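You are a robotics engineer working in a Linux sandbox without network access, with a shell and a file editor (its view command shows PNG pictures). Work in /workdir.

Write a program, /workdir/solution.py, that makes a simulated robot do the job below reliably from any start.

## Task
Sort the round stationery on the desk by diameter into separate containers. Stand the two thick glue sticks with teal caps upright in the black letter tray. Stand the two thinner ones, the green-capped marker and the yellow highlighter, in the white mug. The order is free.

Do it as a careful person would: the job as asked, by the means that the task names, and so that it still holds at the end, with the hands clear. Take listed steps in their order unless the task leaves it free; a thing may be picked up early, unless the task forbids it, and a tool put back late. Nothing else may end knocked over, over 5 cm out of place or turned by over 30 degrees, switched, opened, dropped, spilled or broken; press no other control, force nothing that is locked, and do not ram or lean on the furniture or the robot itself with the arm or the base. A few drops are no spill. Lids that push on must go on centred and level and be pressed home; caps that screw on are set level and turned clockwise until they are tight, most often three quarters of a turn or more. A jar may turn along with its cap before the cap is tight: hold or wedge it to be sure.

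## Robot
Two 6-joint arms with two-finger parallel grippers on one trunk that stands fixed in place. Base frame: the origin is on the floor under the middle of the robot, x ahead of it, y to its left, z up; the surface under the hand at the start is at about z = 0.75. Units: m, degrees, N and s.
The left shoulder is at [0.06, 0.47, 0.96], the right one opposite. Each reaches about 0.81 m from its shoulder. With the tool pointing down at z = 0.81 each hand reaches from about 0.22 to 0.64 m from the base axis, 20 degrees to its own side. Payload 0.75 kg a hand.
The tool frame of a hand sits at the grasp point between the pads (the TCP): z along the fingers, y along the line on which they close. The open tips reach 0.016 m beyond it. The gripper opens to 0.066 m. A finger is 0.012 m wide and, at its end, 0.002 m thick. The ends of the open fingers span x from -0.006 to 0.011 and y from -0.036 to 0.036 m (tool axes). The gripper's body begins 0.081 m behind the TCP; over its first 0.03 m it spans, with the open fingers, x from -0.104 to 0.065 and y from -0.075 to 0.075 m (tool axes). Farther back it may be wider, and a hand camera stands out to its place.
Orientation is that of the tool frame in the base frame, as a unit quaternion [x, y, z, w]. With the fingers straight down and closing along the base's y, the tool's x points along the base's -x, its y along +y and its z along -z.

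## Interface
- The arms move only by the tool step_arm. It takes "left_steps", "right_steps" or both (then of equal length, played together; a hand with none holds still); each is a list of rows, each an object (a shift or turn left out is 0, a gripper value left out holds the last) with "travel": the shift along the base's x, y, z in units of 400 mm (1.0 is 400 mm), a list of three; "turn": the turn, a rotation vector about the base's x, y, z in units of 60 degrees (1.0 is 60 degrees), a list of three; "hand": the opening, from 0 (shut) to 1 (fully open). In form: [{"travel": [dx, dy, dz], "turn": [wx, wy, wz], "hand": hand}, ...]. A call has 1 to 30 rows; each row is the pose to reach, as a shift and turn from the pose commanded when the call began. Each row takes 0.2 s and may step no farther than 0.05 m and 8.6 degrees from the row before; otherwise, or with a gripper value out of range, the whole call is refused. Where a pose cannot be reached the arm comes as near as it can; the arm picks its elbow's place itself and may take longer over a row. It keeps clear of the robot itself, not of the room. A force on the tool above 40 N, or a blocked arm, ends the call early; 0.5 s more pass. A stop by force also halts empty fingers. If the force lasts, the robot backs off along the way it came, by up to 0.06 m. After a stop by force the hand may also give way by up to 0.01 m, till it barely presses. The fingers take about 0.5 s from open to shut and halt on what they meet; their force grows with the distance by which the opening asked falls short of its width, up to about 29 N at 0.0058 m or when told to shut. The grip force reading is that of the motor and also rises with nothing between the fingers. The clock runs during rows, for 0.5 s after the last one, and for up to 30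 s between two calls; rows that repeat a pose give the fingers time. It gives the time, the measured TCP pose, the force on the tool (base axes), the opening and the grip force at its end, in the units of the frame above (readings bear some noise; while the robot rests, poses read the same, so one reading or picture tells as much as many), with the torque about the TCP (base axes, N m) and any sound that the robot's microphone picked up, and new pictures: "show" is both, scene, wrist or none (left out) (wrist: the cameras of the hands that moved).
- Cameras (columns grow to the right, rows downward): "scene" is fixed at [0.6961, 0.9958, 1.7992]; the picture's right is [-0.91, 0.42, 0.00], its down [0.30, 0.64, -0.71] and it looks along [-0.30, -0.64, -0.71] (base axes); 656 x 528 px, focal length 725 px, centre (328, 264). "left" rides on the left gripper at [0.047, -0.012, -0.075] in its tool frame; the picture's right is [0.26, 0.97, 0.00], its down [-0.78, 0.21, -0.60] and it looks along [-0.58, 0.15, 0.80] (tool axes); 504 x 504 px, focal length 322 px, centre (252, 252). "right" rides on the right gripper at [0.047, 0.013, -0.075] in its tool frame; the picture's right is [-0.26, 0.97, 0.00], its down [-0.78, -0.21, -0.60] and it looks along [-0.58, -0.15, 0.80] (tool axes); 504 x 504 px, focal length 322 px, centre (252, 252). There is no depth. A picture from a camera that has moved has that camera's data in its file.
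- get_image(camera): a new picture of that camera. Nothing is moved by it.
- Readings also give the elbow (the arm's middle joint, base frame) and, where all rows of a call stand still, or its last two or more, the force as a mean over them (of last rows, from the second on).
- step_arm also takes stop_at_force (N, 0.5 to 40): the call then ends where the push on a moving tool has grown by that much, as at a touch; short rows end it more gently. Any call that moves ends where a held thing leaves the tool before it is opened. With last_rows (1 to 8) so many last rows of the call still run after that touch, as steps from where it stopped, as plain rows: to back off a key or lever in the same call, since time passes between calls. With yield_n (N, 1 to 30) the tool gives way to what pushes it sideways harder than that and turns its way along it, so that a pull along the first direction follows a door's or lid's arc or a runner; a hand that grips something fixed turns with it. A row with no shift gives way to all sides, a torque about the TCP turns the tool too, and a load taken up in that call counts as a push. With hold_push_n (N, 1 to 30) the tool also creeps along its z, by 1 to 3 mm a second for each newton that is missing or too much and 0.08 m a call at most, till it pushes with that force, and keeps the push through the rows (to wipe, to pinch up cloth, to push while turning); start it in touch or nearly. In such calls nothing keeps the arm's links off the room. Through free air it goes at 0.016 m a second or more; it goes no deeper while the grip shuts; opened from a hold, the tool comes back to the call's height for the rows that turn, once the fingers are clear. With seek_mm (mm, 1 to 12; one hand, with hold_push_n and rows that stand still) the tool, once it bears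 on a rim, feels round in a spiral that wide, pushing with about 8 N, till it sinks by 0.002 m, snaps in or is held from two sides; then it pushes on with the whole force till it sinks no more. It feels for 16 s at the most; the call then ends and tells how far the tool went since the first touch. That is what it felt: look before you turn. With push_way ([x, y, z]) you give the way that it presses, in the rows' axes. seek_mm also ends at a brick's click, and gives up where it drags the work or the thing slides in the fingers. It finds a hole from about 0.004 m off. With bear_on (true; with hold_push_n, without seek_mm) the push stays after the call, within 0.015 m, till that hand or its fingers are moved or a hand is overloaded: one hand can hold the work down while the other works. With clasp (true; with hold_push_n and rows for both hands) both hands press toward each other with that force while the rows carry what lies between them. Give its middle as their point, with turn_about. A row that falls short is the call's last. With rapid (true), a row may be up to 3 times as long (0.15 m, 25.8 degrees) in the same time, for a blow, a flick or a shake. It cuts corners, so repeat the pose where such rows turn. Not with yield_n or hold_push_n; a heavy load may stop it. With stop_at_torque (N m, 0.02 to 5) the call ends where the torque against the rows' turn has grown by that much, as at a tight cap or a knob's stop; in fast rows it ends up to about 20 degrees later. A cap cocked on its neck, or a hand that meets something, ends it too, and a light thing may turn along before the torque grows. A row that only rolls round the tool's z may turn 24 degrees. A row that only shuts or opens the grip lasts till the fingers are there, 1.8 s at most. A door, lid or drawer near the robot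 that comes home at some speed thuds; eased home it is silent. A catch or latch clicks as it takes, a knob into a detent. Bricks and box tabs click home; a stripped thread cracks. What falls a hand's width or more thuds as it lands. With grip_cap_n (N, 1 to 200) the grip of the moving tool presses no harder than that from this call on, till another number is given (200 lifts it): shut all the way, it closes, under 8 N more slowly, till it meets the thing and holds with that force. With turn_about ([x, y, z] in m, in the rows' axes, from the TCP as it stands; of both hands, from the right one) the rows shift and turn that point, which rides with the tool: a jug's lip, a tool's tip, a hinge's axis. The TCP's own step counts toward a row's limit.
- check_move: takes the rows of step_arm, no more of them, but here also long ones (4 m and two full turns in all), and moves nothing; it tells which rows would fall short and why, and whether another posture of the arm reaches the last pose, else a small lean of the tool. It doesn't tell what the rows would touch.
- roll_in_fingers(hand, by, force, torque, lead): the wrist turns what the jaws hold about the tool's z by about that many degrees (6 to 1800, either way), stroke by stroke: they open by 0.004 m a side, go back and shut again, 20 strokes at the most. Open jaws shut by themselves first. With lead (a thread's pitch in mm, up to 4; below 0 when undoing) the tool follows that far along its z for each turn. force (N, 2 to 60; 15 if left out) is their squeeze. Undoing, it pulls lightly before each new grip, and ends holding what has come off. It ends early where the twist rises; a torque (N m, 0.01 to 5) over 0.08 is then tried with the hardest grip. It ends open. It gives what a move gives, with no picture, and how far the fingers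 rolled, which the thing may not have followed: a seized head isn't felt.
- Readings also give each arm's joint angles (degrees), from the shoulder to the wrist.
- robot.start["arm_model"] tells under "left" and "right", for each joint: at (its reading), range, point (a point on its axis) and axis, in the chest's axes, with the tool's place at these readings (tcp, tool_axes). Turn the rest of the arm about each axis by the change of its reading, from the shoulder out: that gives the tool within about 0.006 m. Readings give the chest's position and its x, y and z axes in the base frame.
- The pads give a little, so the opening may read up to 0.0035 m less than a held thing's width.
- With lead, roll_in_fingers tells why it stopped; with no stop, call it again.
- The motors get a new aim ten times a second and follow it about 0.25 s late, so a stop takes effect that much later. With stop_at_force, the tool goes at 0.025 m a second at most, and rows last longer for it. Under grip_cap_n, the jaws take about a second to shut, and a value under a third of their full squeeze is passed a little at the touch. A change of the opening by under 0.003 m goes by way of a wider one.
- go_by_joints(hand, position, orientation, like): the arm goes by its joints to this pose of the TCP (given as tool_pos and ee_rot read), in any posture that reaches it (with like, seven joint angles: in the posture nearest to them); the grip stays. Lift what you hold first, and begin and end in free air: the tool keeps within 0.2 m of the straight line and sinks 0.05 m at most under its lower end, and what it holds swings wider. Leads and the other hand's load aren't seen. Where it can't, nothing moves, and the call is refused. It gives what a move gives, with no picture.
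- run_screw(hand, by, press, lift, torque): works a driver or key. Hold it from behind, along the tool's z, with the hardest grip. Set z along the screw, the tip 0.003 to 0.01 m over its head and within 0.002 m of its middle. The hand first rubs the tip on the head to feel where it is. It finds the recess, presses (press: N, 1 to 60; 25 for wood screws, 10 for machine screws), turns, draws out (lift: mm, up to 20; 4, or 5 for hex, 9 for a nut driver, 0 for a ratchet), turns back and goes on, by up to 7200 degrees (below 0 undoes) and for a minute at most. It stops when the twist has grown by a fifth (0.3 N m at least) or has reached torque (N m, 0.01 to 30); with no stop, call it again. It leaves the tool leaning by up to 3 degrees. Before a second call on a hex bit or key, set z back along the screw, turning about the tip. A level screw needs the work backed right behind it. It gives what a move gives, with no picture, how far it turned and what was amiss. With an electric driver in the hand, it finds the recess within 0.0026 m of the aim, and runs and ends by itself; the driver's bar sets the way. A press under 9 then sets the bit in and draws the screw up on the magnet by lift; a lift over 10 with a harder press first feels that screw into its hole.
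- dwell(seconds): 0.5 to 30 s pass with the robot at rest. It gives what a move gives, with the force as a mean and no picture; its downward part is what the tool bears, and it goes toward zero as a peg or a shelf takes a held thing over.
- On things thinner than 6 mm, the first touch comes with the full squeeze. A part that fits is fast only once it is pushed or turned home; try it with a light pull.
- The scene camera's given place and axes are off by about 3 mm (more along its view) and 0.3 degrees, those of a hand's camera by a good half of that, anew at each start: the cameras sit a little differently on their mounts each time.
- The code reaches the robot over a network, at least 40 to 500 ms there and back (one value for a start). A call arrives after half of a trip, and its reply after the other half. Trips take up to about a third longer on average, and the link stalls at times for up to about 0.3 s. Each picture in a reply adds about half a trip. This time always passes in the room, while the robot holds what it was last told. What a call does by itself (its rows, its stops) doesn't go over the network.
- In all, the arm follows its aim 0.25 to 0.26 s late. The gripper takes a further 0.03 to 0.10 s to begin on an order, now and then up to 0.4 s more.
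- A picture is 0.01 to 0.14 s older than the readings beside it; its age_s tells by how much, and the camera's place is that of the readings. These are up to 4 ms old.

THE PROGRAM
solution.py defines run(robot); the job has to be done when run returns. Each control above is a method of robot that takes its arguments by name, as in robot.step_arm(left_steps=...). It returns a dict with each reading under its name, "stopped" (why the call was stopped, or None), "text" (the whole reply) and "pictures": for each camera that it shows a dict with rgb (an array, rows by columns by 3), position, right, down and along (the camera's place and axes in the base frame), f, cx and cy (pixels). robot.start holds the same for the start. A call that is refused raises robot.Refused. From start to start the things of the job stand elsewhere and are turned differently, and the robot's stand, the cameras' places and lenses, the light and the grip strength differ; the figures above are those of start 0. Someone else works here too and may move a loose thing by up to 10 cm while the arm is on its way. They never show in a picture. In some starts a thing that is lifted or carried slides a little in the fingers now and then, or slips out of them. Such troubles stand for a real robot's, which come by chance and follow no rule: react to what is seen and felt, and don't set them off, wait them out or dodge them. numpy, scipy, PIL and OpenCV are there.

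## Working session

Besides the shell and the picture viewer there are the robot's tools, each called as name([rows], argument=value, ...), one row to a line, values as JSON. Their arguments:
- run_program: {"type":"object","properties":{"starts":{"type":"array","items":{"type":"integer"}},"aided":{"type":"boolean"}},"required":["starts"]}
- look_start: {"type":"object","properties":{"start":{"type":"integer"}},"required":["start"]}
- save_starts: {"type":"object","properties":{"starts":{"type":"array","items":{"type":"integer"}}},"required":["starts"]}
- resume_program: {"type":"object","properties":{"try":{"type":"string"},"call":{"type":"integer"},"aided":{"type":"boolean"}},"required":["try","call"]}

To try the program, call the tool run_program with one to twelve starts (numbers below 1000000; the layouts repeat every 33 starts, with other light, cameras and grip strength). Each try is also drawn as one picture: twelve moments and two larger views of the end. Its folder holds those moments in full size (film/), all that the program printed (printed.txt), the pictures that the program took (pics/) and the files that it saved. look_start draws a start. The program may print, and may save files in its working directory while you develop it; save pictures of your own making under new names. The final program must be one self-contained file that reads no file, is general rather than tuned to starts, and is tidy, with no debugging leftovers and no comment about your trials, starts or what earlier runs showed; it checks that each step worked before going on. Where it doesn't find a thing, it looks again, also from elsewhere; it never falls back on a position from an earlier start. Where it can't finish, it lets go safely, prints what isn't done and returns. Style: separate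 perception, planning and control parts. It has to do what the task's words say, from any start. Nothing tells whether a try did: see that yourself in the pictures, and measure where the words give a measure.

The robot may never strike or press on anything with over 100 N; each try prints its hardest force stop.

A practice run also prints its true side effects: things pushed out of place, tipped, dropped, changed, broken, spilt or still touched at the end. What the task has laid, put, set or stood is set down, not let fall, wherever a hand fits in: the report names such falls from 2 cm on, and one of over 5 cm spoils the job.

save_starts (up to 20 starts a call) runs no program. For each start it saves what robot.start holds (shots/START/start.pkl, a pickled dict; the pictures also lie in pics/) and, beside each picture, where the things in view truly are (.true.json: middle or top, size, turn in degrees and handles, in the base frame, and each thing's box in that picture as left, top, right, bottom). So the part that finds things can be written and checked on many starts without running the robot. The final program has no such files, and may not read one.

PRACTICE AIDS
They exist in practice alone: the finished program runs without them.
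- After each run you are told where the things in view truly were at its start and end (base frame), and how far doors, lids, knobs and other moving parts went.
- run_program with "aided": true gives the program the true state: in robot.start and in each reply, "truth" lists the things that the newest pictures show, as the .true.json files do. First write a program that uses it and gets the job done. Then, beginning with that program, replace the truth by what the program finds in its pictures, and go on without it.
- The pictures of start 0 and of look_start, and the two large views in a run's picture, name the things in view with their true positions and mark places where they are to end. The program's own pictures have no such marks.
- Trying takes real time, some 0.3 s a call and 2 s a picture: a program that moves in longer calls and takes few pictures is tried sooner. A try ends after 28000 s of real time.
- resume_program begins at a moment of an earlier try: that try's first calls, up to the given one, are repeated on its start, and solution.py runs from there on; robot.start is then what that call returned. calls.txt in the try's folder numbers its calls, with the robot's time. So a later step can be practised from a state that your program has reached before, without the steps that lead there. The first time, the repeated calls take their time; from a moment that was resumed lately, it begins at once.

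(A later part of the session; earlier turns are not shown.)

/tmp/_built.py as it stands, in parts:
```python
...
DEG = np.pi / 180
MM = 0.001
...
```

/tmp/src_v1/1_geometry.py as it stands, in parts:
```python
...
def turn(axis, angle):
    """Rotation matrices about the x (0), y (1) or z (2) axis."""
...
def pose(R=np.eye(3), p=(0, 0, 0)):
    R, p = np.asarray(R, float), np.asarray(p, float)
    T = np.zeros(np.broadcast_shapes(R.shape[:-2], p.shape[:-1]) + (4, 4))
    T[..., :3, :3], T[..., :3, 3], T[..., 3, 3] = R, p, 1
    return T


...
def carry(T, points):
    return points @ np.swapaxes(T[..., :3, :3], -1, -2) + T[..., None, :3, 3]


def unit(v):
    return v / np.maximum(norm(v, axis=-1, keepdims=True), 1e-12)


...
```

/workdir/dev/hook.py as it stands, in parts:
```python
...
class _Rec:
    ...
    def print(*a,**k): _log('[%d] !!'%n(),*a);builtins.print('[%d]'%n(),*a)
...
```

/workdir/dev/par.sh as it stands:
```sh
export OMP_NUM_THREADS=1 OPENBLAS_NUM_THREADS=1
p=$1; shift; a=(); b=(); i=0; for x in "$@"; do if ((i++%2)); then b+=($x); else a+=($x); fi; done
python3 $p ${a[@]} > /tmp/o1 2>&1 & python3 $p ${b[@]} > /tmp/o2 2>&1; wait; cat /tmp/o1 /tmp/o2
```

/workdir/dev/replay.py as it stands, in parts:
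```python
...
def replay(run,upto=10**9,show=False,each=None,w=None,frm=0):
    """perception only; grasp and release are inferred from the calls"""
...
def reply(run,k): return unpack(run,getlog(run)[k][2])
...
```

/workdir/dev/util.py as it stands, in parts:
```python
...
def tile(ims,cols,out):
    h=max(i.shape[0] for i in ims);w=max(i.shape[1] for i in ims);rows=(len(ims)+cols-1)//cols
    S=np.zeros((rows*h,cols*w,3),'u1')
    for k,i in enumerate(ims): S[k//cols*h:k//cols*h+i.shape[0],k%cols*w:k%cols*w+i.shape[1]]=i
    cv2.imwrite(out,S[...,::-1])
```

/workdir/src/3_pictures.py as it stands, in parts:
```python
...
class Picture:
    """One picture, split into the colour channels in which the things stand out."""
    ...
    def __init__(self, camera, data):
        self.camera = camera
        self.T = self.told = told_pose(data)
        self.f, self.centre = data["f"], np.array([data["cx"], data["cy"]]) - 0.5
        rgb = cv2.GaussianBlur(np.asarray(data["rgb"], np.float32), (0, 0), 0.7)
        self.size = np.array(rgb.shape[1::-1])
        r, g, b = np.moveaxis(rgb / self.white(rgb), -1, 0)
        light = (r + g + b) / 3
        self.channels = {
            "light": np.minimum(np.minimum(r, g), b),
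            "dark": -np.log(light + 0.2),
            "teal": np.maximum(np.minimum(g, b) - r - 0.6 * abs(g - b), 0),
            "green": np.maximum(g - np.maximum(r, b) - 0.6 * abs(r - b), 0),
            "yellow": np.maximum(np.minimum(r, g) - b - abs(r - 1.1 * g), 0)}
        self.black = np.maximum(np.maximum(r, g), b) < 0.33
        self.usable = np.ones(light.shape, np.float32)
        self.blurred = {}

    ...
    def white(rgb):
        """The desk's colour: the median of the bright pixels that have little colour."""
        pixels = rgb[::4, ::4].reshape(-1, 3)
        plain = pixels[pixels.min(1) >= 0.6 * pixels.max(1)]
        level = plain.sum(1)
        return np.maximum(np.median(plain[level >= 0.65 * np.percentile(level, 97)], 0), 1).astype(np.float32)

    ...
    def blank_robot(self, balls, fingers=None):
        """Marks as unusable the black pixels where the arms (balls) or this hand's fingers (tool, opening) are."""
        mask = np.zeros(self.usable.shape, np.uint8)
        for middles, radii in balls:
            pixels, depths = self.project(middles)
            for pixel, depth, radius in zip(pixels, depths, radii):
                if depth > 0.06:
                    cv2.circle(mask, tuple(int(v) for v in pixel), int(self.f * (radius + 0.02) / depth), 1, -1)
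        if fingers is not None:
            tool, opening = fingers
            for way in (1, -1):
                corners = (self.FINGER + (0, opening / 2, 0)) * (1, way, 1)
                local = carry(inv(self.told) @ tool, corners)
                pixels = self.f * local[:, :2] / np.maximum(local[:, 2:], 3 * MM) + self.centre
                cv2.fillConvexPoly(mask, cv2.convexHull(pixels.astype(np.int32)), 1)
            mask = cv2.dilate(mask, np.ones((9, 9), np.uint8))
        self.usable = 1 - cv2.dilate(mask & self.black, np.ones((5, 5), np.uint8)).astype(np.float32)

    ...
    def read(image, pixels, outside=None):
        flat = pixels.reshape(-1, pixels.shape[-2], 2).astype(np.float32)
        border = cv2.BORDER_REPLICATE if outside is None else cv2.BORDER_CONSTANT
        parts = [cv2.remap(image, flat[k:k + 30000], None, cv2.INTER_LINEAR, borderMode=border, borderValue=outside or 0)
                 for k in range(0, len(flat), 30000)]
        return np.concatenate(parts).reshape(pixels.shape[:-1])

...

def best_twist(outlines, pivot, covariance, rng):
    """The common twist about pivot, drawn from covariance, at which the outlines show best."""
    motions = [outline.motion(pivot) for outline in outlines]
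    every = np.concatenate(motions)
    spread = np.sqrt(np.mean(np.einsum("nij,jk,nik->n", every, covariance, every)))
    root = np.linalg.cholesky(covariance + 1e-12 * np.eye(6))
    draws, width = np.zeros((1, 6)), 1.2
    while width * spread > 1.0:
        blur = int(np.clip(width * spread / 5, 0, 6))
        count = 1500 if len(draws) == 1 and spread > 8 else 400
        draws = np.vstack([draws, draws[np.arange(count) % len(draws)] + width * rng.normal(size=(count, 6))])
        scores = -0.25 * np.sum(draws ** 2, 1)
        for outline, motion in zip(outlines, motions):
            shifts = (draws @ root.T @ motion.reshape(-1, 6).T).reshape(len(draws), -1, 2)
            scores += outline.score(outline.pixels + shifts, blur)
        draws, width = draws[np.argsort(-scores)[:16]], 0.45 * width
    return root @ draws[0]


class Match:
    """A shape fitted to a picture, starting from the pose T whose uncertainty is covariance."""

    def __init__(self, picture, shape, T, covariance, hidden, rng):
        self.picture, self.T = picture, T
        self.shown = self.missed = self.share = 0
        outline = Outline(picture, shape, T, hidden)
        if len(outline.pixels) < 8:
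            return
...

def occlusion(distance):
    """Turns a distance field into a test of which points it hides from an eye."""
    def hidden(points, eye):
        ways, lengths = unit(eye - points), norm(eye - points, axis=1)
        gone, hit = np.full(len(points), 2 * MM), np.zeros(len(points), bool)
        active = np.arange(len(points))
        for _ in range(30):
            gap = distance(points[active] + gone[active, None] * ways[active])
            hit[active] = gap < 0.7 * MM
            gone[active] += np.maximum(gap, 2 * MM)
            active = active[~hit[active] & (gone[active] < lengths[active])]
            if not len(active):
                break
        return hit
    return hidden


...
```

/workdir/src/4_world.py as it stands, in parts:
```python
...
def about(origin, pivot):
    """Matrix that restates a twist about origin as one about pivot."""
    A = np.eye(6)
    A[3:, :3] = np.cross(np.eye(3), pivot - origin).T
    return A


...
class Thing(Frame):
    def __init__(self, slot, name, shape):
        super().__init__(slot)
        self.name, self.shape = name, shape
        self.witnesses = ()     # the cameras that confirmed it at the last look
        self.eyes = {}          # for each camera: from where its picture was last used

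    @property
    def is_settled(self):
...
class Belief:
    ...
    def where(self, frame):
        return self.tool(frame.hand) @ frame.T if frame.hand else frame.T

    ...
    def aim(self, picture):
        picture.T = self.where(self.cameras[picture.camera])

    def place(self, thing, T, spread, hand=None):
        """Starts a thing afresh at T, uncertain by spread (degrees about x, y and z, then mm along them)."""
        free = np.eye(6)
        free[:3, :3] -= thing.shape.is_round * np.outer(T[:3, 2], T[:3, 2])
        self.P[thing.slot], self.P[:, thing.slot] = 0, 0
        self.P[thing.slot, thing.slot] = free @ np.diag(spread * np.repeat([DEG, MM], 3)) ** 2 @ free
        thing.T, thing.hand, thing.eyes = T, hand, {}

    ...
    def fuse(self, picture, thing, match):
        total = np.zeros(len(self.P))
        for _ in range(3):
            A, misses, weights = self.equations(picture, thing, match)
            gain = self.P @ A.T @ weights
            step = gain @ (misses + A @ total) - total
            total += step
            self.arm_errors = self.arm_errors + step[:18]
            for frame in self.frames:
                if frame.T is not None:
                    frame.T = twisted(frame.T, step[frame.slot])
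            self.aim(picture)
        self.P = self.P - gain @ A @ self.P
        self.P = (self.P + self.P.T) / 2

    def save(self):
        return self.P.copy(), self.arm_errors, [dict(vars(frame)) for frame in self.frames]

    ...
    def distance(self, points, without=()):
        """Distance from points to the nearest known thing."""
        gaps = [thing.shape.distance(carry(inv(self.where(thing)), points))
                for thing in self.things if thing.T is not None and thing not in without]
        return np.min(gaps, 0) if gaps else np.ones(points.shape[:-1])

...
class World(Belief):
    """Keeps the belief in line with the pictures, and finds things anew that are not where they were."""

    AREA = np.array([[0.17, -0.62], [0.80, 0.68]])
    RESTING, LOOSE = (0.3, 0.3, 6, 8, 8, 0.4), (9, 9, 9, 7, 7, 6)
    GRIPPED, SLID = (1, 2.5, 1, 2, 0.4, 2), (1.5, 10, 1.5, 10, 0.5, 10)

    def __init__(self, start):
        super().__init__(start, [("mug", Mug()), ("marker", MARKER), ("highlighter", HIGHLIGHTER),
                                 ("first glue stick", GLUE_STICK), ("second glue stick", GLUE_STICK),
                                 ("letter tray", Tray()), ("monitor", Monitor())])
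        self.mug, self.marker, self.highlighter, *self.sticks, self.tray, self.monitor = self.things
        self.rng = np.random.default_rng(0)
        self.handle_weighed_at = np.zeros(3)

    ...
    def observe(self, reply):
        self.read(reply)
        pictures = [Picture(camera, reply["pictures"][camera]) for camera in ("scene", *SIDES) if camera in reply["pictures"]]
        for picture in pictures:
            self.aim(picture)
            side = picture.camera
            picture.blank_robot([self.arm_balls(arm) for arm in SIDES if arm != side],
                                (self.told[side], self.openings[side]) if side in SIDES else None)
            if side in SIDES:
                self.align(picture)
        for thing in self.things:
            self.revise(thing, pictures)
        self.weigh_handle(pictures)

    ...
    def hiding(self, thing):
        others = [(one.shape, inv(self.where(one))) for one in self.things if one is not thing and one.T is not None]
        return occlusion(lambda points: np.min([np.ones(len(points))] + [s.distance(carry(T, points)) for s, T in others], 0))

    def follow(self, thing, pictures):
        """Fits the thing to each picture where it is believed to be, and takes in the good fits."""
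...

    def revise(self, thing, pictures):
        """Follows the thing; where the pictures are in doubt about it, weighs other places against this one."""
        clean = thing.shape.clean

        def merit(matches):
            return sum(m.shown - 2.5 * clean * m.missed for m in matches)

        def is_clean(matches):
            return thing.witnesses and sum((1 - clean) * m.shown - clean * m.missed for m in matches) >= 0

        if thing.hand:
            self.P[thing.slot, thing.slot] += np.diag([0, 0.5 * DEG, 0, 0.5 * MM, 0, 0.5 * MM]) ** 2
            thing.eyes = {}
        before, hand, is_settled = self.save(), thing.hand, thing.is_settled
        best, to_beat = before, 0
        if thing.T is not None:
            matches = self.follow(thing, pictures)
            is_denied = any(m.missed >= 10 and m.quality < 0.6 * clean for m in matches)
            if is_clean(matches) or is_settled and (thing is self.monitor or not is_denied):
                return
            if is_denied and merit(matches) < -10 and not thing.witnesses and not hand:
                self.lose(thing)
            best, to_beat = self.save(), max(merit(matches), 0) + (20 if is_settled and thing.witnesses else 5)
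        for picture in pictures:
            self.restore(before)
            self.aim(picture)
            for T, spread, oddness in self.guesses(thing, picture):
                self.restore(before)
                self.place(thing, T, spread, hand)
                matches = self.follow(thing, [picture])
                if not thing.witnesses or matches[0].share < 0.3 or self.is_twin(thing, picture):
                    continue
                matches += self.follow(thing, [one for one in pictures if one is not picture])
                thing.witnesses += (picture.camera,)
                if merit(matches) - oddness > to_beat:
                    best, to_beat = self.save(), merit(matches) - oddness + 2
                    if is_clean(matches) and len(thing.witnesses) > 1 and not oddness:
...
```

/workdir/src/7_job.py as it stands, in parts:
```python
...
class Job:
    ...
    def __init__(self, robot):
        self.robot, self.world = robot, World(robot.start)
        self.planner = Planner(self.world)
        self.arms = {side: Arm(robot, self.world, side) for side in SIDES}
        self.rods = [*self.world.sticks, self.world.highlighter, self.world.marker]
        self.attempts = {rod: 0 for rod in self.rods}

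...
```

View /workdir/dev/a.png

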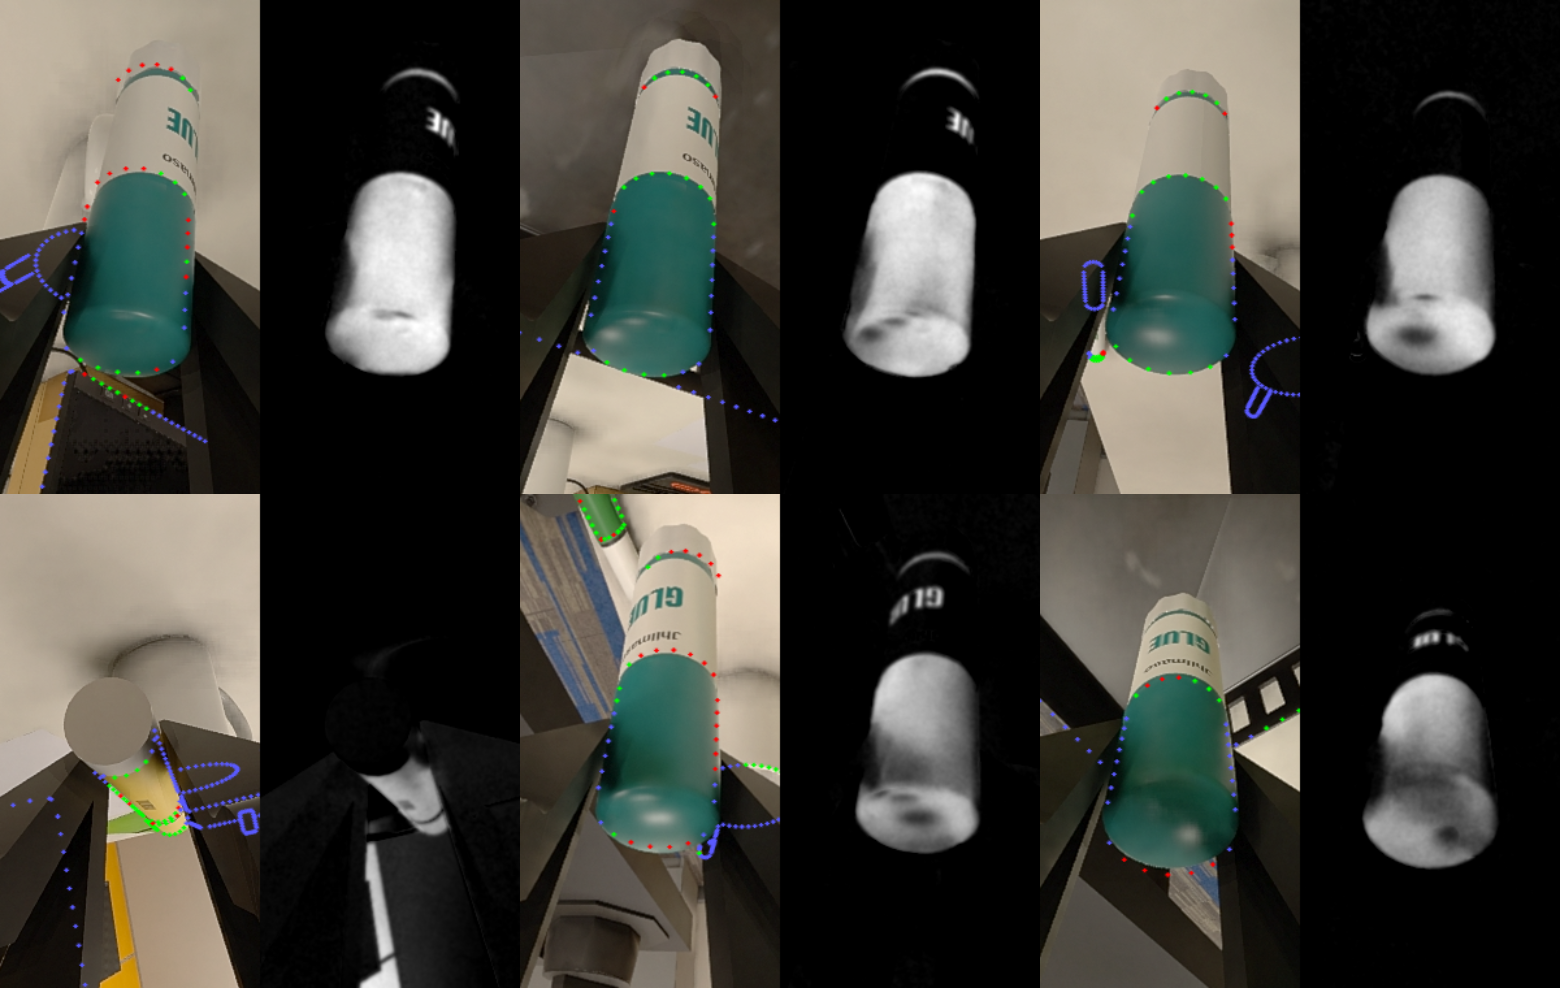

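```bash
cd /workdir; cp -r src old/src_v2; python3 - <<'E'
import re
p='src/3_pictures.py';s=open(p).read()
old=s[s.index('def best_twist'):s.index('class Match')]
new='''def anneal(score, size, spread, rng):
    """The draw from a standard normal law that scores best; a draw of 1 moves things by spread pixels."""
    draws, width = np.zeros((1, size)), 1.2
    while width * spread > 1.0:
        count = 1500 if len(draws) == 1 and spread > 8 else 400
        draws = np.vstack([draws, draws[np.arange(count) % len(draws)] + width * rng.normal(size=(count, size))])
        scores = score(draws, int(np.clip(width * spread / 5, 0, 6))) - 0.25 * np.sum(draws ** 2, 1)
        draws, width = draws[np.argsort(-scores)[:16]], 0.45 * width
    return draws[0]


def best_twist(outlines, pivot, covariance, rng):
    """The common twist about pivot, drawn from covariance, at which the outlines show best."""
    root = np.linalg.cholesky(covariance + 1e-12 * np.eye(6))
    motions = [outline.motion(pivot) @ root for outline in outlines]

    def score(draws, blur):
        return sum(outline.score(outline.pixels + (draws @ motion.reshape(-1, 6).T).reshape(len(draws), -1, 2), blur)
                   for outline, motion in zip(outlines, motions))

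    return root @ anneal(score, 6, np.sqrt(np.mean(np.sum(np.concatenate(motions) ** 2, (1, 2)))), rng)


'''
s=s.replace(old,new)
s=s.replace('''        self.black = np.maximum(np.maximum(r, g), b) < 0.33
''','''        self.bright = np.maximum(np.maximum(r, g), b)
''').replace("mask & self.black","mask & (self.bright < 0.33)")
s=s.replace('''def occlusion(distance):''','''class Imprint:
    """The colours of a held rod in a picture from its hand. A later picture tells how it has slid since."""

    SLIDE = np.array([15 * DEG, 7 * MM, 7 * MM])    # the usual turn about the tool's y, and shifts along its x and z
    PADS = np.array([0.0025, 0, 0.008])

    def __init__(self, picture, shape, held, mount):
        self.shape, self.mount = shape, mount
        pixels = np.mgrid[0:picture.size[0]:3, 0:picture.size[1]:3].reshape(2, -1).T
        rays = np.c_[(pixels - picture.centre) / picture.f, np.ones(len(pixels))] @ mount[:3, :3].T
        depths, gaps = np.full(len(rays), 0.03), np.ones(len(rays))
        nearest = depths
        for _ in range(60):
            gap = shape.distance(carry(inv(held), mount[:3, 3] + depths[:, None] * rays))
            nearest, gaps = np.where(gap < gaps, depths, nearest), np.minimum(gap, gaps)
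            depths = depths + 0.7 * np.where(gap > 0.2 * MM, np.maximum(gap, 2 * MM), 0)
        keep = (gaps < 3 * MM) & (picture.usable[pixels[:, 1], pixels[:, 0]] > 0)
        self.points = mount[:3, 3] + nearest[keep, None] * rays[keep]
        self.image, self.pixels = self.colours(picture), pixels[keep].astype(float)

    def colours(self, picture):
        return np.tanh(picture.channels[self.shape.channel] / (picture.bright + 0.15) / self.shape.contrast)

    def motion(self, slides):
        R = turn(1, slides[..., 0])
        return pose(R, self.PADS - R @ self.PADS + np.insert(slides[..., 1:], 1, 0, -1))

    def slide(self, picture, rng):
        """The rod's motion in the tool's frame and its covariance (turn, x, z); None if it has stayed."""
        images = self.image, self.colours(picture)

        def misses(draws, blur, every=1):
            before, now = (cv2.GaussianBlur(image, (0, 0), np.hypot(1, blur)) for image in images)
            local = carry(inv(self.mount) @ self.motion(draws * self.SLIDE), self.points[::every])
            pixels = picture.f * local[..., :2] / np.maximum(local[..., 2:], 5 * MM) + picture.centre
            return Picture.read(now, pixels) - Picture.read(before, self.pixels[::every])

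        draw = anneal(lambda draws, blur: -np.sum(misses(draws, blur, 3) ** 2, 1), 3, 40, rng)
        for _ in range(6):
            at, *beside = misses(draw + 0.02 * np.vstack([np.zeros(3), np.eye(3), -np.eye(3)]), 1)
            slopes = (np.array(beside[:3]) - beside[3:]) / 0.04
            stiffness = slopes @ slopes.T + np.eye(3)
            draw = draw - np.linalg.solve(stiffness, slopes @ at + draw)
        stayed, slid = np.sum(misses(np.array([np.zeros(3), draw]), 1) ** 2, 1)
        self.report = draw * self.SLIDE, stayed, slid, np.sqrt(np.diag(inv(stiffness))) * self.SLIDE
        if stayed < 1.6 * slid + 10:
            return None
        return self.motion(draw * self.SLIDE), inv(stiffness) * np.outer(self.SLIDE, self.SLIDE)


def occlusion(distance):''')
open(p,'w').write(s)

p='src/4_world.py';s=open(p).read()
s=s.replace('''        self.eyes = {}          # for each camera: from where its picture was last used
''','''        self.eyes = {}          # for each camera: from where its picture was last used
        self.imprint = None     # while it is held: how it looks from the hand
''')
s=s.replace("thing.T, thing.hand, thing.eyes = T, hand, {}","thing.T, thing.hand, thing.eyes, thing.imprint = T, hand, {}, None")
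s=s.replace('''    GRIPPED, SLID = (1, 2.5, 1, 2, 0.4, 2), (1.5, 10, 1.5, 10, 0.5, 10)
''','''    GRIPPED = (1, 1.5, 1, 1.5, 1, 1.5)
''')
s=s.replace('''        for thing in self.things:
            self.revise(thing, pictures)
''','''        for thing in sorted(self.things, key=lambda thing: not thing.hand):
            (self.track if thing.hand else self.revise)(thing, pictures)
''')
s=s.replace('''    def revise(self, thing, pictures):''','''    def track(self, rod, pictures):
        """Follows a held rod, which may have slid in the fingers."""
        picture = next(picture for picture in pictures if picture.camera == rod.hand)
        slide = rod.imprint and rod.imprint.slide(picture, self.rng)
        if slide:
            motion, covariance = slide
            self.place(rod, motion @ rod.T, self.GRIPPED, rod.hand)
            slopes = about(Imprint.PADS, rod.T[:3, 3])[:, [1, 3, 5]]
            self.P[rod.slot, rod.slot] += slopes @ covariance @ slopes.T
        self.follow(rod, pictures)
        rod.imprint = rod.imprint or Imprint(picture, rod.shape, rod.T, self.cameras[rod.hand].T)

    def revise(self, thing, pictures):''')
s=s.replace('''        if thing.hand:
            self.P[thing.slot, thing.slot] += np.diag([0, 0.5 * DEG, 0, 0.5 * MM, 0, 0.5 * MM]) ** 2
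            thing.eyes = {}
        before, hand, is_settled = self.save(), thing.hand, thing.is_settled
''','''        before, is_settled = self.save(), thing.is_settled
''').replace("not thing.witnesses and not hand:","not thing.witnesses:").replace("self.place(thing, T, spread, hand)","self.place(thing, T, spread)")
s=s.replace('''        if thing.hand:
            pitches = np.array([0, 20, -20, 45, -45]) * DEG if picture.camera == thing.hand else []
            return [(pose(turn(1, pitch)) @ thing.T, self.SLID, 0) for pitch in pitches]
''','')
open(p,'w').write(s)
E
cat dev/lib.py | head -20
cat > dev/t_imp.py <<'E'
from replay import *
sl=Imprint.slide
def slide(s,p,rng):
    t=time.process_time();r=sl(s,p,rng);d,a,b,sd=s.report
    print('   %s n=%d d=%s stayed %.0f slid %.0f sd %s %s %.1fs'%(s.shape.channel,len(s.points),(d/[DEG,MM,MM]).round(1),a,b,(sd/[DEG,MM,MM]).round(1),'SLID' if r else '',time.process_time()-t));return r
Imprint.slide=slide
for a in sys.argv[1:]:
    run,n=a.split(':')
    def each(w,k,r):
        if any(t.hand for t in w.things): print(run,k,end='' if any(t.hand and t.imprint for t in w.things) else '\n')
    replay(run,int(n),each=each)
E
bash mk.sh; cd dev; bash par.sh t_imp.py 010_start1:125 010_start2:150 010_start3:120 010_start7:125
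```

```text
import glob,sys,os,importlib.util
def build():
    return ''.join(open(f).read() for f in sorted(glob.glob('/workdir/src/*.py')))
_p='/tmp/_built_%d.py'%os.getpid();open(_p,'w').write(build())
_spec=importlib.util.spec_from_file_location('_built',_p);S=importlib.util.module_from_spec(_spec);sys.modules['_built']=S;_spec.loader.exec_module(S)
from _built import *
1773 solution.py
010_start1 16
010_start1 18   teal n=2423 d=[ 0.2  0.  -0.1] stayed 6 slid 5 sd [0.6 0.3 0.6]  0.2s
010_start1 22   teal n=2423 d=[-0.2  0.3 -0.9] stayed 7 slid 5 sd [0.5 0.3 0.6]  0.1s
010_start1 25   teal n=2423 d=[ 0.2 -0.1  1.2] stayed 16 slid 10 sd [0.6 0.4 0.8]  0.1s
010_start1 39
010_start1 42   teal n=3456 d=[ 1.  -0.2  0.8] stayed 119 slid 115 sd [1.  0.2 0.5]  0.3s
010_start1 45   teal n=3456 d=[ 1.5 -0.4  1.4] stayed 460 slid 453 sd [1.4 0.3 0.6]  0.4s
010_start1 47   teal n=3456 d=[-4.4 -3.   4.4] stayed 382 slid 365 sd [1.3 0.2 0.7]  0.3s
010_start1 62
010_start1 64   teal n=2248 d=[ 0.7 -0.6  0.9] stayed 5 slid 4 sd [0.7 0.4 0.7]  0.2s
010_start1 67   teal n=2248 d=[-0.1  0.2 -0.5] stayed 6 slid 4 sd [0.6 0.4 0.6]  0.3s
010_start1 70   teal n=2248 d=[-0.1  0.3 -0.9] stayed 8 slid 4 sd [0.6 0.4 0.6]  0.2s
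010_start1 93
010_start1 96   yellow n=959 d=[ 0.3 -0.7  1.4] stayed 7 slid 6 sd [0.8 1.8 2.8]  0.1s
010_start1 99   yellow n=959 d=[-0.2 -0.1  0. ] stayed 7 slid 6 sd [1.1 1.9 3. ]  0.1s
010_start1 101   yellow n=959 d=[-0.2  0.2 -0.4] stayed 5 slid 5 sd [1.3 1.9 2.8]  0.1s
010_start1 115
010_start1 118   green n=2660 d=[ 0.6  0.1 -0.6] stayed 30 slid 28 sd [1.5 0.5 0.7]  0.3s
010_start1 120   green n=2660 d=[ 0.9  0.1 -0.3] stayed 9 slid 8 sd [1.5 0.5 0.8]  0.3s
010_start1 122   green n=2660 d=[ 1.   0.2 -0.5] stayed 8 slid 7 sd [1.5 0.5 0.8]  0.3s
010_start3 17
010_start3 19   teal n=2646 d=[0.2 0.3 2.3] stayed 47 slid 4 sd [0.5 0.3 0.7] SLID 0.3s
010_start3 23   teal n=2570 d=[-0.6  0.4 -0.8] stayed 11 slid 9 sd [0.5 0.3 0.6]  0.3s
010_start3 26   teal n=2570 d=[-0.6  0.4 -0.9] stayed 11 slid 9 sd [0.5 0.3 0.6]  0.3s
010_start3 40
010_start3 42   teal n=2078 d=[0.4 0.1 1.5] stayed 39 slid 14 sd [0.7 0.4 0.7] SLID 0.3s
010_start3 46   teal n=1707 d=[-1.6  1.  -1.5] stayed 18 slid 14 sd [0.6 0.3 0.6]  0.2s
010_start3 48   teal n=1707 d=[-1.7  1.1 -1.7] stayed 19 slid 14 sd [0.6 0.3 0.6]  0.2s
010_start3 81
010_start3 85   yellow n=1036 d=[ 3.6 -0.2  1.2] stayed 32 slid 5 sd [0.7 0.4 0.9] SLID 0.1s
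010_start3 89   yellow n=946 d=[-0.3 -0.1 -0.3] stayed 3 slid 3 sd [0.8 0.4 0.9]  0.1s
010_start3 92   yellow n=946 d=[-0.5 -0.1 -0.3] stayed 7 slid 6 sd [0.9 0.4 1. ]  0.1s
010_start3 107
010_start3 110   green n=1925 d=[ 0.2  0.5 -0.4] stayed 40 slid 37 sd [0.6 0.3 0.7]  0.2s
010_start3 114   green n=1925 d=[0.4 0.1 0.4] stayed 21 slid 19 sd [1.1 0.3 0.6]  0.2s
010_start3 116   green n=1925 d=[-0.2  0.1  0.3] stayed 19 slid 18 sd [1.3 0.3 0.6]  0.3s
010_start2 18
010_start2 20   teal n=2905 d=[-0.1  0.2 -0.4] stayed 4 slid 3 sd [0.6 0.4 1. ]  0.2s
010_start2 24   teal n=2905 d=[-0.4  0.3 -0.8] stayed 6 slid 5 sd [0.5 0.3 0.8]  0.2s
010_start2 27   teal n=2905 d=[ 0.4  0.3 -0.7] stayed 18 slid 9 sd [0.5 0.4 0.8]  0.2s
010_start2 42
010_start2 45   teal n=2356 d=[-0.3  0.1  1.3] stayed 26 slid 17 sd [0.6 0.4 0.8]  0.2s
010_start2 47   teal n=2356 d=[-0.7  0.5  0. ] stayed 24 slid 19 sd [0.5 0.4 0.8]  0.2s
010_start2 49   teal n=2356 d=[-0.8  0.5 -0.1] stayed 26 slid 21 sd [0.5 0.4 0.8]  0.2s
010_start2 62
010_start2 65   teal n=3866 d=[ 0.6 -0.   0.2] stayed 131 slid 130 sd [0.7 0.1 0.3]  0.5s
010_start2 68   teal n=3866 d=[ 0.6  0.  -0.2] stayed 185 slid 183 sd [0.7 0.1 0.3]  0.4s
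010_start2 71   teal n=3866 d=[ 0.9 -0.  -0.2] stayed 111 slid 107 sd [0.7 0.1 0.3]  0.4s
010_start2 90
010_start2 93   yellow n=1220 d=[ 0.1  0.1 -0.2] stayed 0 slid 0 sd [0.8 1.2 2.1]  0.1s
010_start2 98   yellow n=1220 d=[ 0.5  0.5 -0.7] stayed 17 slid 17 sd [0.9 1.  1.8]  0.1s
010_start2 100   yellow n=1220 d=[ 0.6  0.6 -0.5] stayed 17 slid 16 sd [0.9 1.1 1.8]  0.1s
010_start2 102   yellow n=1220 d=[0.2 0.1 0.6] stayed 16 slid 14 sd [1.  1.2 2.2]  0.1s
010_start2 134
010_start2 136   green n=1803 d=[-0.1 -0.  -0.1] stayed 3 slid 3 sd [0.4 0.3 0.5]  0.2s
010_start2 138   green n=1803 d=[ 0.2  0.1 -0.2] stayed 2 slid 2 sd [0.5 0.3 0.6]  0.2s
010_start2 141   green n=1803 d=[ 0.3  0.2 -0.3] stayed 4 slid 3 sd [0.5 0.3 0.6]  0.3s
010_start7 16
010_start7 18   teal n=2679 d=[-0.   0.   0.3] stayed 14 slid 14 sd [0.6 0.4 0.7]  0.4s
010_start7 22   teal n=2679 d=[-0.3  0.2 -0.3] stayed 15 slid 15 sd [0.6 0.4 0.7]  0.3s
010_start7 25   teal n=2679 d=[-0.4  0.3 -0.4] stayed 16 slid 15 sd [0.6 0.4 0.7]  0.3s
010_start7 43
010_start7 45   teal n=2506 d=[-0.1  0.2 -0.7] stayed 13 slid 12 sd [0.6 0.4 0.7]  0.3s
010_start7 47   teal n=2506 d=[ 0.   0.1 -0.6] stayed 15 slid 14 sd [0.6 0.3 0.7]  0.3s
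010_start7 49   teal n=2506 d=[-0.1  0.2 -0.9] stayed 18 slid 16 sd [0.6 0.3 0.7]  0.3s
010_start7 65
010_start7 67   teal n=1852 d=[-0.   0.1 -0.2] stayed 29 slid 29 sd [0.7 0.5 0.8]  0.3s
010_start7 71   teal n=1852 d=[ 0.1  0.  -0.1] stayed 30 slid 30 sd [0.8 0.5 0.7]  0.2s
010_start7 74   teal n=1852 d=[-0.4  0.2 -0.5] stayed 33 slid 32 sd [0.9 0.5 0.8]  0.2s
010_start7 92
010_start7 95   yellow n=2308 d=[12.  -4.1  8.2] stayed 154 slid 135 sd [1.4 0.4 0.6]  0.3s
010_start7 99   yellow n=2308 d=[12.  -4.6  8.6] stayed 138 slid 112 sd [1.4 0.4 0.7]  0.2s
010_start7 102   yellow n=2308 d=[ 52.7 -14.9  17.1] stayed 669 slid 233 sd [0.6 0.4 0.7] SLID 0.2s
010_start7 115
010_start7 117   green n=2045 d=[ 0.2  0.1 -0.3] stayed 9 slid 9 sd [0.5 0.3 0.5]  0.2s
010_start7 120   green n=2045 d=[ 0.2  0.3 -0.5] stayed 9 slid 8 sd [0.5 0.3 0.6]  0.2s
010_start7 122   green n=2045 d=[ 0.3  0.4 -0.7] stayed 12 slid 9 sd [0.5 0.3 0.5]  0.2s
```

```bash
cd /workdir/dev; export OMP_NUM_THREADS=1; cat > t_held3.py <<'E'
from replay import *
ims=[]
for run,side,shape,ks in (('010_start1','left',GLUE_STICK,(39,45)),('010_start2','left',GLUE_STICK,(62,68)),('010_start7','right',HIGHLIGHTER,(92,95,99,102))):
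    for k in ks:
        r=reply(run,k);pic=Picture(side,r['pictures'][side]);im=r['pictures'][side]['rgb']
        ch=np.clip(np.tanh(pic.channels[shape.channel]/(pic.bright+.15)/shape.contrast)*255,0,255).astype('u1')
        ims.append(np.hstack([im[0:400,150:350],np.dstack([ch]*3)[0:400,150:350]]))
        print(run,k,Picture.white(im.astype('f4')),[(t['centre'],t['tilt']) for t in r['truth'] if t['name']=='highlighter' and shape is HIGHLIGHTER])
tile(ims,4,'a.png')
E
python3 t_held3.py
```

```text
010_start1 39 [153. 141. 122.] []
010_start1 45 [133. 120. 104.] []
010_start2 62 [207. 189. 165.] []
010_start2 68 [156. 143. 127.] []
010_start7 92 [199. 182. 159.] [([0.336, -0.355, 0.892], 1)]
010_start7 95 [182. 168. 147.] [([0.538, 0.047, 0.947], 86)]
010_start7 99 [188. 173. 152.] [([0.537, 0.037, 0.847], 86)]
010_start7 102 [176. 160. 140.] [([0.537, 0.033, 0.821], 86)]
```

View /workdir/dev/a.png

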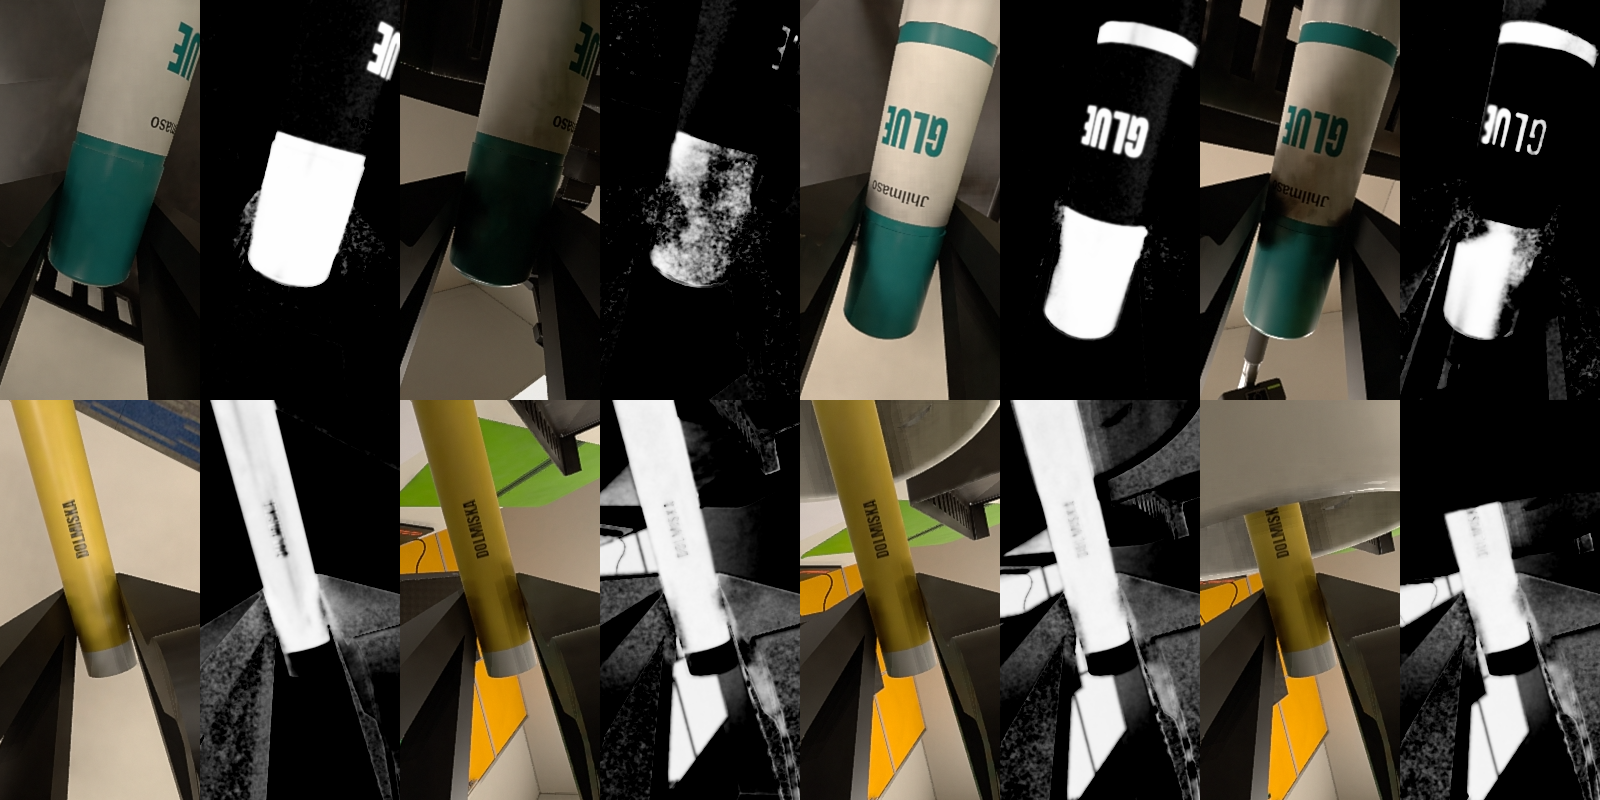

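```bash
cd /workdir; python3 - <<'E'
p='src/3_pictures.py';s=open(p).read()
old=s[s.index('class Imprint:'):s.index('def occlusion(distance):')]
new='''class Imprint:
    """The edges of colour and print on a held rod, as its hand sees them. Later pictures tell how it has slid."""

    SLIDE = np.array([9 * DEG, 5 * MM, 5 * MM])     # the usual turn about the tool's y, and shifts along its x and z
    PADS = np.array([0.0025, 0, 0.008])

    def __init__(self, picture, shape, held, mount):
        self.shape, self.mount = shape, mount
        pixels = np.mgrid[0:picture.size[0]:2, 0:picture.size[1]:2].T
        rays = np.dstack([(pixels - picture.centre) / picture.f, np.ones(pixels.shape[:2])]) @ mount[:3, :3].T
        depths, gaps = np.full(rays.shape[:2], 0.03), np.ones(rays.shape[:2])
        nearest = depths
        for _ in range(50):
            gap = shape.distance(carry(inv(held), mount[:3, 3] + depths[..., None] * rays))
            nearest, gaps = np.where(gap < gaps, depths, nearest), np.minimum(gap, gaps)
            depths = depths + np.where(gap > 0.2 * MM, np.maximum(gap, MM), 0)
        inside = cv2.erode((gaps < 0.3 * MM).astype(np.uint8), np.ones((9, 9), np.uint8))
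        edges = self.edges_in(picture)[::2, ::2] * np.dstack([gaps < 2.5 * MM] * 2 + [inside] * 2)
        keep = norm(edges, axis=-1) * picture.usable[::2, ::2] > 0.5
        self.points, self.edges = mount[:3, 3] + nearest[keep, None] * rays[keep], edges[keep]

    def edges_in(self, picture):
        """Gradients of the rod's colour and of darkness, each cut down to a length of 1 at most."""
        colour = np.tanh(picture.channels[self.shape.channel] / (picture.bright + 0.15) / self.shape.contrast)
        layers = []
        for image, faint in ((colour, 0.12), (np.log(picture.channels["light"] + 0.05), 0.08)):
            slope = np.dstack(np.gradient(cv2.GaussianBlur(image, (0, 0), 1))[::-1])
            layers.append(slope / np.hypot(norm(slope, axis=-1, keepdims=True), faint))
        return np.dstack(layers).astype(np.float32)

    def motion(self, slides):
        R = turn(1, slides[..., 0])
        return pose(R, self.PADS - R @ self.PADS + np.insert(slides[..., 1:], 1, 0, -1))

    def slide(self, picture, hidden, rng):
        """The rod's motion in the tool's frame and its covariance (turn, x, z); None if it is not seen to have slid."""
        seen = ~hidden(carry(picture.T @ inv(self.mount), self.points), picture.T[:3, 3])
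        if seen.sum() < 40:
            return None
        points, edges, image = self.points[seen], self.edges[seen], self.edges_in(picture)

        def pixels(draws):
            local = carry(inv(self.mount) @ self.motion(draws * self.SLIDE), points)
            return picture.f * local[..., :2] / np.maximum(local[..., 2:], 5 * MM) + picture.centre

        def score(draws, blur):
            found = Picture.read(cv2.GaussianBlur(image, (0, 0), blur + 0.1), pixels(draws), outside=0)
            return 60 * (1 + 0.4 * blur) * np.sum(found * edges, (1, 2)) / np.sum(edges ** 2)

        draw = anneal(score, 3, 30, rng, finest=0.3)
        stayed, slid = score(np.array([np.zeros(3), draw]), 0)
        shifts = (pixels(draw + 0.01 * np.eye(3)) - pixels(draw)) / 0.01
        slopes = np.sum(shifts * unit(edges[:, :2] - edges[:, 2:]), -1)
        covariance = inv(slopes @ slopes.T * 6 / len(points) + np.eye(3)) * np.outer(self.SLIDE, self.SLIDE)
        self.report = draw * self.SLIDE, stayed, slid, np.sqrt(np.diag(covariance))
        return (self.motion(draw * self.SLIDE), covariance) if slid > max(1.1 * stayed + 3, 18) else None


'''
s=s.replace(old,new)
s=s.replace("def anneal(score, size, spread, rng):","def anneal(score, size, spread, rng, finest=1.0):").replace("while width * spread > 1.0:","while width * spread > finest:")
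s=s.replace("return np.concatenate(parts).reshape(pixels.shape[:-1])","return np.concatenate(parts).reshape(pixels.shape[:-1] + image.shape[2:])")
open(p,'w').write(s)
p='src/4_world.py';s=open(p).read()
s=s.replace('''        slide = rod.imprint and rod.imprint.slide(picture, self.rng)
''','''        self.aim(picture)
        slide = rod.imprint and rod.imprint.slide(picture, self.hiding(rod), self.rng)
''')
open(p,'w').write(s)
E
cd dev; sed -i 's/def slide(s,p,rng):/def slide(s,p,h,rng):/; s/r=sl(s,p,rng)/s.report=np.zeros(3),0,0,np.zeros(3);r=sl(s,p,h,rng)/' t_imp.py; bash par.sh t_imp.py 010_start1:125 010_start2:150 010_start3:120 010_start7:125 | grep n= | sed 's/010_start//' | cut -c1-110
```

```text
1 18   teal n=991 d=[0. 0. 0.] stayed 52 slid 52 sd [0.5 0.3 0.7]  0.6s
1 22   teal n=991 d=[0. 0. 0.] stayed 52 slid 52 sd [0.5 0.3 0.7]  0.5s
1 25   teal n=991 d=[-0.2  0.2  0.4] stayed 49 slid 51 sd [0.5 0.3 0.7]  0.4s
1 42   teal n=1163 d=[-1.4  0.2 -1.2] stayed 37 slid 38 sd [1.  0.2 0.6]  0.5s
1 45   teal n=1163 d=[-1.6  0.1 -1.2] stayed 30 slid 31 sd [1.  0.2 0.6]  0.5s
1 47   teal n=1163 d=[-1.6  0.1 -1.2] stayed 29 slid 30 sd [1.  0.2 0.6]  0.5s
1 64   teal n=906 d=[ 0.3 -0.3  0.4] stayed 53 slid 53 sd [0.5 0.4 0.7]  0.5s
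1 67   teal n=906 d=[ 0.   0.  -0.3] stayed 55 slid 55 sd [0.5 0.4 0.7]  0.5s
1 70   teal n=906 d=[-0.   0.1 -0.7] stayed 52 slid 54 sd [0.5 0.4 0.7]  0.4s
1 96   yellow n=219 d=[0. 0. 0.] stayed 46 slid 46 sd [0.4 0.8 1.3]  0.1s
1 99   yellow n=219 d=[-0.  -0.1  0.2] stayed 43 slid 43 sd [0.4 0.8 1.3]  0.1s
1 101   yellow n=219 d=[0. 0. 0.] stayed 43 slid 43 sd [0.4 0.8 1.3]  0.1s
1 118   green n=876 d=[0. 0. 0.] stayed 36 slid 36 sd [1.8 0.5 0.7]  0.4s
1 120   green n=876 d=[0. 0. 0.] stayed 40 slid 40 sd [1.8 0.5 0.7]  0.4s
1 122   green n=876 d=[0. 0. 0.] stayed 41 slid 41 sd [1.8 0.5 0.7]  0.4s
3 19   teal n=819 d=[0.2 0.3 1.7] stayed 35 slid 57 sd [0.5 0.3 0.8] SLID 0.4s
3 23   teal n=824 d=[0. 0. 0.] stayed 54 slid 54 sd [0.5 0.3 0.7]  0.3s
3 26   teal n=824 d=[-0.3  0.2 -0.5] stayed 53 slid 53 sd [0.5 0.3 0.7]  0.4s
3 42   teal n=1169 d=[-0.2  0.3  1.2] stayed 32 slid 45 sd [0.5 0.3 0.7] SLID 0.5s
3 46   teal n=866 d=[0. 0. 0.] stayed 46 slid 46 sd [0.5 0.3 0.7]  0.4s
3 48   teal n=866 d=[0. 0. 0.] stayed 47 slid 47 sd [0.5 0.3 0.7]  0.3s
3 85   yellow n=569 d=[ 3.7 -0.2  0.5] stayed 19 slid 41 sd [0.5 0.4 0.6] SLID 0.3s
3 89   yellow n=468 d=[0. 0. 0.] stayed 56 slid 56 sd [0.6 0.4 0.7]  0.2s
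3 92   yellow n=468 d=[0. 0. 0.] stayed 51 slid 51 sd [0.6 0.4 0.7]  0.2s
3 110   green n=997 d=[-0.4  0.1  0.3] stayed 40 slid 41 sd [0.6 0.3 0.6]  0.5s
3 114   green n=997 d=[-1.4 -0.1  0.5] stayed 40 slid 42 sd [1.  0.4 0.6]  0.3s
3 116   green n=997 d=[-1.2 -0.1  0.5] stayed 39 slid 42 sd [1.  0.4 0.6]  0.5s
2 20   teal n=1280 d=[0. 0. 0.] stayed 55 slid 55 sd [0.6 0.4 1. ]  0.6s
2 24   teal n=1280 d=[0. 0. 0.] stayed 55 slid 55 sd [0.6 0.4 1. ]  0.6s
2 27   teal n=1280 d=[ 1.3 -0.5  1.7] stayed 39 slid 43 sd [0.7 0.4 1. ]  0.5s
2 45   teal n=1213 d=[0. 0. 0.] stayed 47 slid 47 sd [0.5 0.4 0.8]  0.5s
2 47   teal n=1213 d=[0. 0. 0.] stayed 48 slid 48 sd [0.5 0.4 0.8]  0.5s
2 49   teal n=1213 d=[0. 0. 0.] stayed 48 slid 48 sd [0.5 0.4 0.8]  0.5s
2 65   teal n=1692 d=[0. 0. 0.] stayed 53 slid 53 sd [0.9 0.2 0.5]  0.8s
2 68   teal n=1692 d=[0. 0. 0.] stayed 51 slid 51 sd [0.9 0.2 0.5]  0.6s
2 71   teal n=1692 d=[0. 0. 0.] stayed 52 slid 52 sd [0.9 0.2 0.5]  0.7s
2 93   yellow n=554 d=[0. 0. 0.] stayed 59 slid 59 sd [0.6 0.5 0.8]  0.3s
2 98   yellow n=554 d=[ 0.2  0.6 -0.9] stayed 45 slid 45 sd [0.6 0.5 0.8]  0.2s
2 100   yellow n=554 d=[ 0.   0.1 -0.1] stayed 44 slid 44 sd [0.6 0.5 0.8]  0.3s
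2 102   yellow n=554 d=[ 0.   0.1 -0.1] stayed 42 slid 42 sd [0.6 0.5 0.8]  0.2s
2 136   green n=968 d=[0. 0. 0.] stayed 45 slid 45 sd [0.6 0.3 0.6]  0.5s
2 138   green n=968 d=[0. 0. 0.] stayed 47 slid 47 sd [0.6 0.3 0.6]  0.4s
2 141   green n=968 d=[0. 0. 0.] stayed 46 slid 46 sd [0.6 0.3 0.6]  0.4s
7 18   teal n=877 d=[0. 0. 0.] stayed 49 slid 49 sd [0.5 0.3 0.7]  0.3s
7 22   teal n=877 d=[-0.2  0.1 -0.5] stayed 49 slid 49 sd [0.5 0.3 0.7]  0.3s
7 25   teal n=877 d=[-0.2  0.2 -0.7] stayed 49 slid 49 sd [0.5 0.3 0.6]  0.3s
7 45   teal n=851 d=[0. 0. 0.] stayed 51 slid 51 sd [0.6 0.4 0.7]  0.3s
7 47   teal n=851 d=[0. 0. 0.] stayed 50 slid 50 sd [0.6 0.4 0.7]  0.3s
7 49   teal n=851 d=[0. 0. 0.] stayed 50 slid 50 sd [0.6 0.4 0.7]  0.3s
7 67   teal n=827 d=[0. 0. 0.] stayed 46 slid 46 sd [0.5 0.4 0.7]  0.4s
7 71   teal n=827 d=[0. 0. 0.] stayed 43 slid 43 sd [0.5 0.4 0.7]  0.3s
7 74   teal n=827 d=[-0.5  0.  -0.1] stayed 39 slid 39 sd [0.5 0.4 0.7]  0.3s
7 95   yellow n=1408 d=[-2.1  0.1 -0.4] stayed 34 slid 34 sd [2.  0.5 1. ]  0.6s
7 99   yellow n=1408 d=[-1.7  0.  -0.2] stayed 34 slid 34 sd [2.  0.5 1. ]  0.5s
7 102   yellow n=1408 d=[0. 0. 0.] stayed 35 slid 35 sd [3.6 0.4 0.8]  0.4s
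7 117   green n=1264 d=[0. 0. 0.] stayed 53 slid 53 sd [0.7 0.3 0.6]  0.6s
7 120   green n=1264 d=[0. 0. 0.] stayed 54 slid 54 sd [0.7 0.3 0.6]  0.4s
7 122   green n=1264 d=[ 0.3  0.3 -0.6] stayed 51 slid 51 sd [0.7 0.3 0.6]  0.6s
```

```bash
cd /workdir/dev; cat > t_imp2.py <<'E'
from replay import *
sl=Imprint.slide;R=np.random.default_rng(5)
def slide(s,p,h,rng):
    keep=s.points;out=[]
    for _ in range(5):
        d=R.uniform(-1,1,3)*[25*DEG,10*MM,12*MM];s.points=carry(inv(s.motion(d)),keep)
        r=sl(s,p,lambda P,e:np.zeros(len(P),bool),rng);e=(s.report[0]-d)/[DEG,MM,MM]
        out.append('.' if r and abs(e).max()<2.5 else '%s%s'%('' if r else 'N',e.round().astype(int)))
    s.points=keep;print(s.shape.channel,*out,end=' | ')
    return sl(s,p,h,rng)
Imprint.slide=slide
for a in sys.argv[1:]:
    run,n=a.split(':');replay(run,int(n));print()
E
bash par.sh t_imp2.py 010_start1:125 010_start2:150  010_start7:125 010_start3:50
```

```text
teal . . . . . | teal . . . . . | teal . . . . . | teal . . . . . | teal . . . . . | teal [-9 -3  1] . . . . | teal . . . . . | teal . . . . . | teal . . . [ 2 -1  3] . | yellow . . . . . | yellow . . . . . | yellow . . . . . | green . . . . . | green . . . . . | green . . . . . | 
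teal . . . . . | teal . . . . . | teal . . . . . | teal . . . . . | teal . . . . . | teal . . . . . | teal . . . . . | teal . . . . . | teal . . . . . | yellow . . . [-3  0  0] . | yellow . . . . . | yellow . . [-4 -1 -1] . . | green . . . . . | green . . . . . | green . . . . . | 
teal . . . . . | teal . . . . . | teal . . . . . | teal . [ 1 -1  4] . . . | teal . . . . . | teal . . . . . | teal . . . . . | teal . . . . . | teal . . . . . | yellow . . . . . | yellow . . [ 5  2 -1] . . | yellow . . . . [5 1 0] | yellow [18  9  1] [10  2  0] [18  7  2] N[9 3 0] . | green . . . . . | green . . . . . | green . . . . . | 
teal . . . . . | teal . . . . . | teal . . . . . | teal . . . . . | teal . . . . . | teal . . . . [-16   3   7] | 
```

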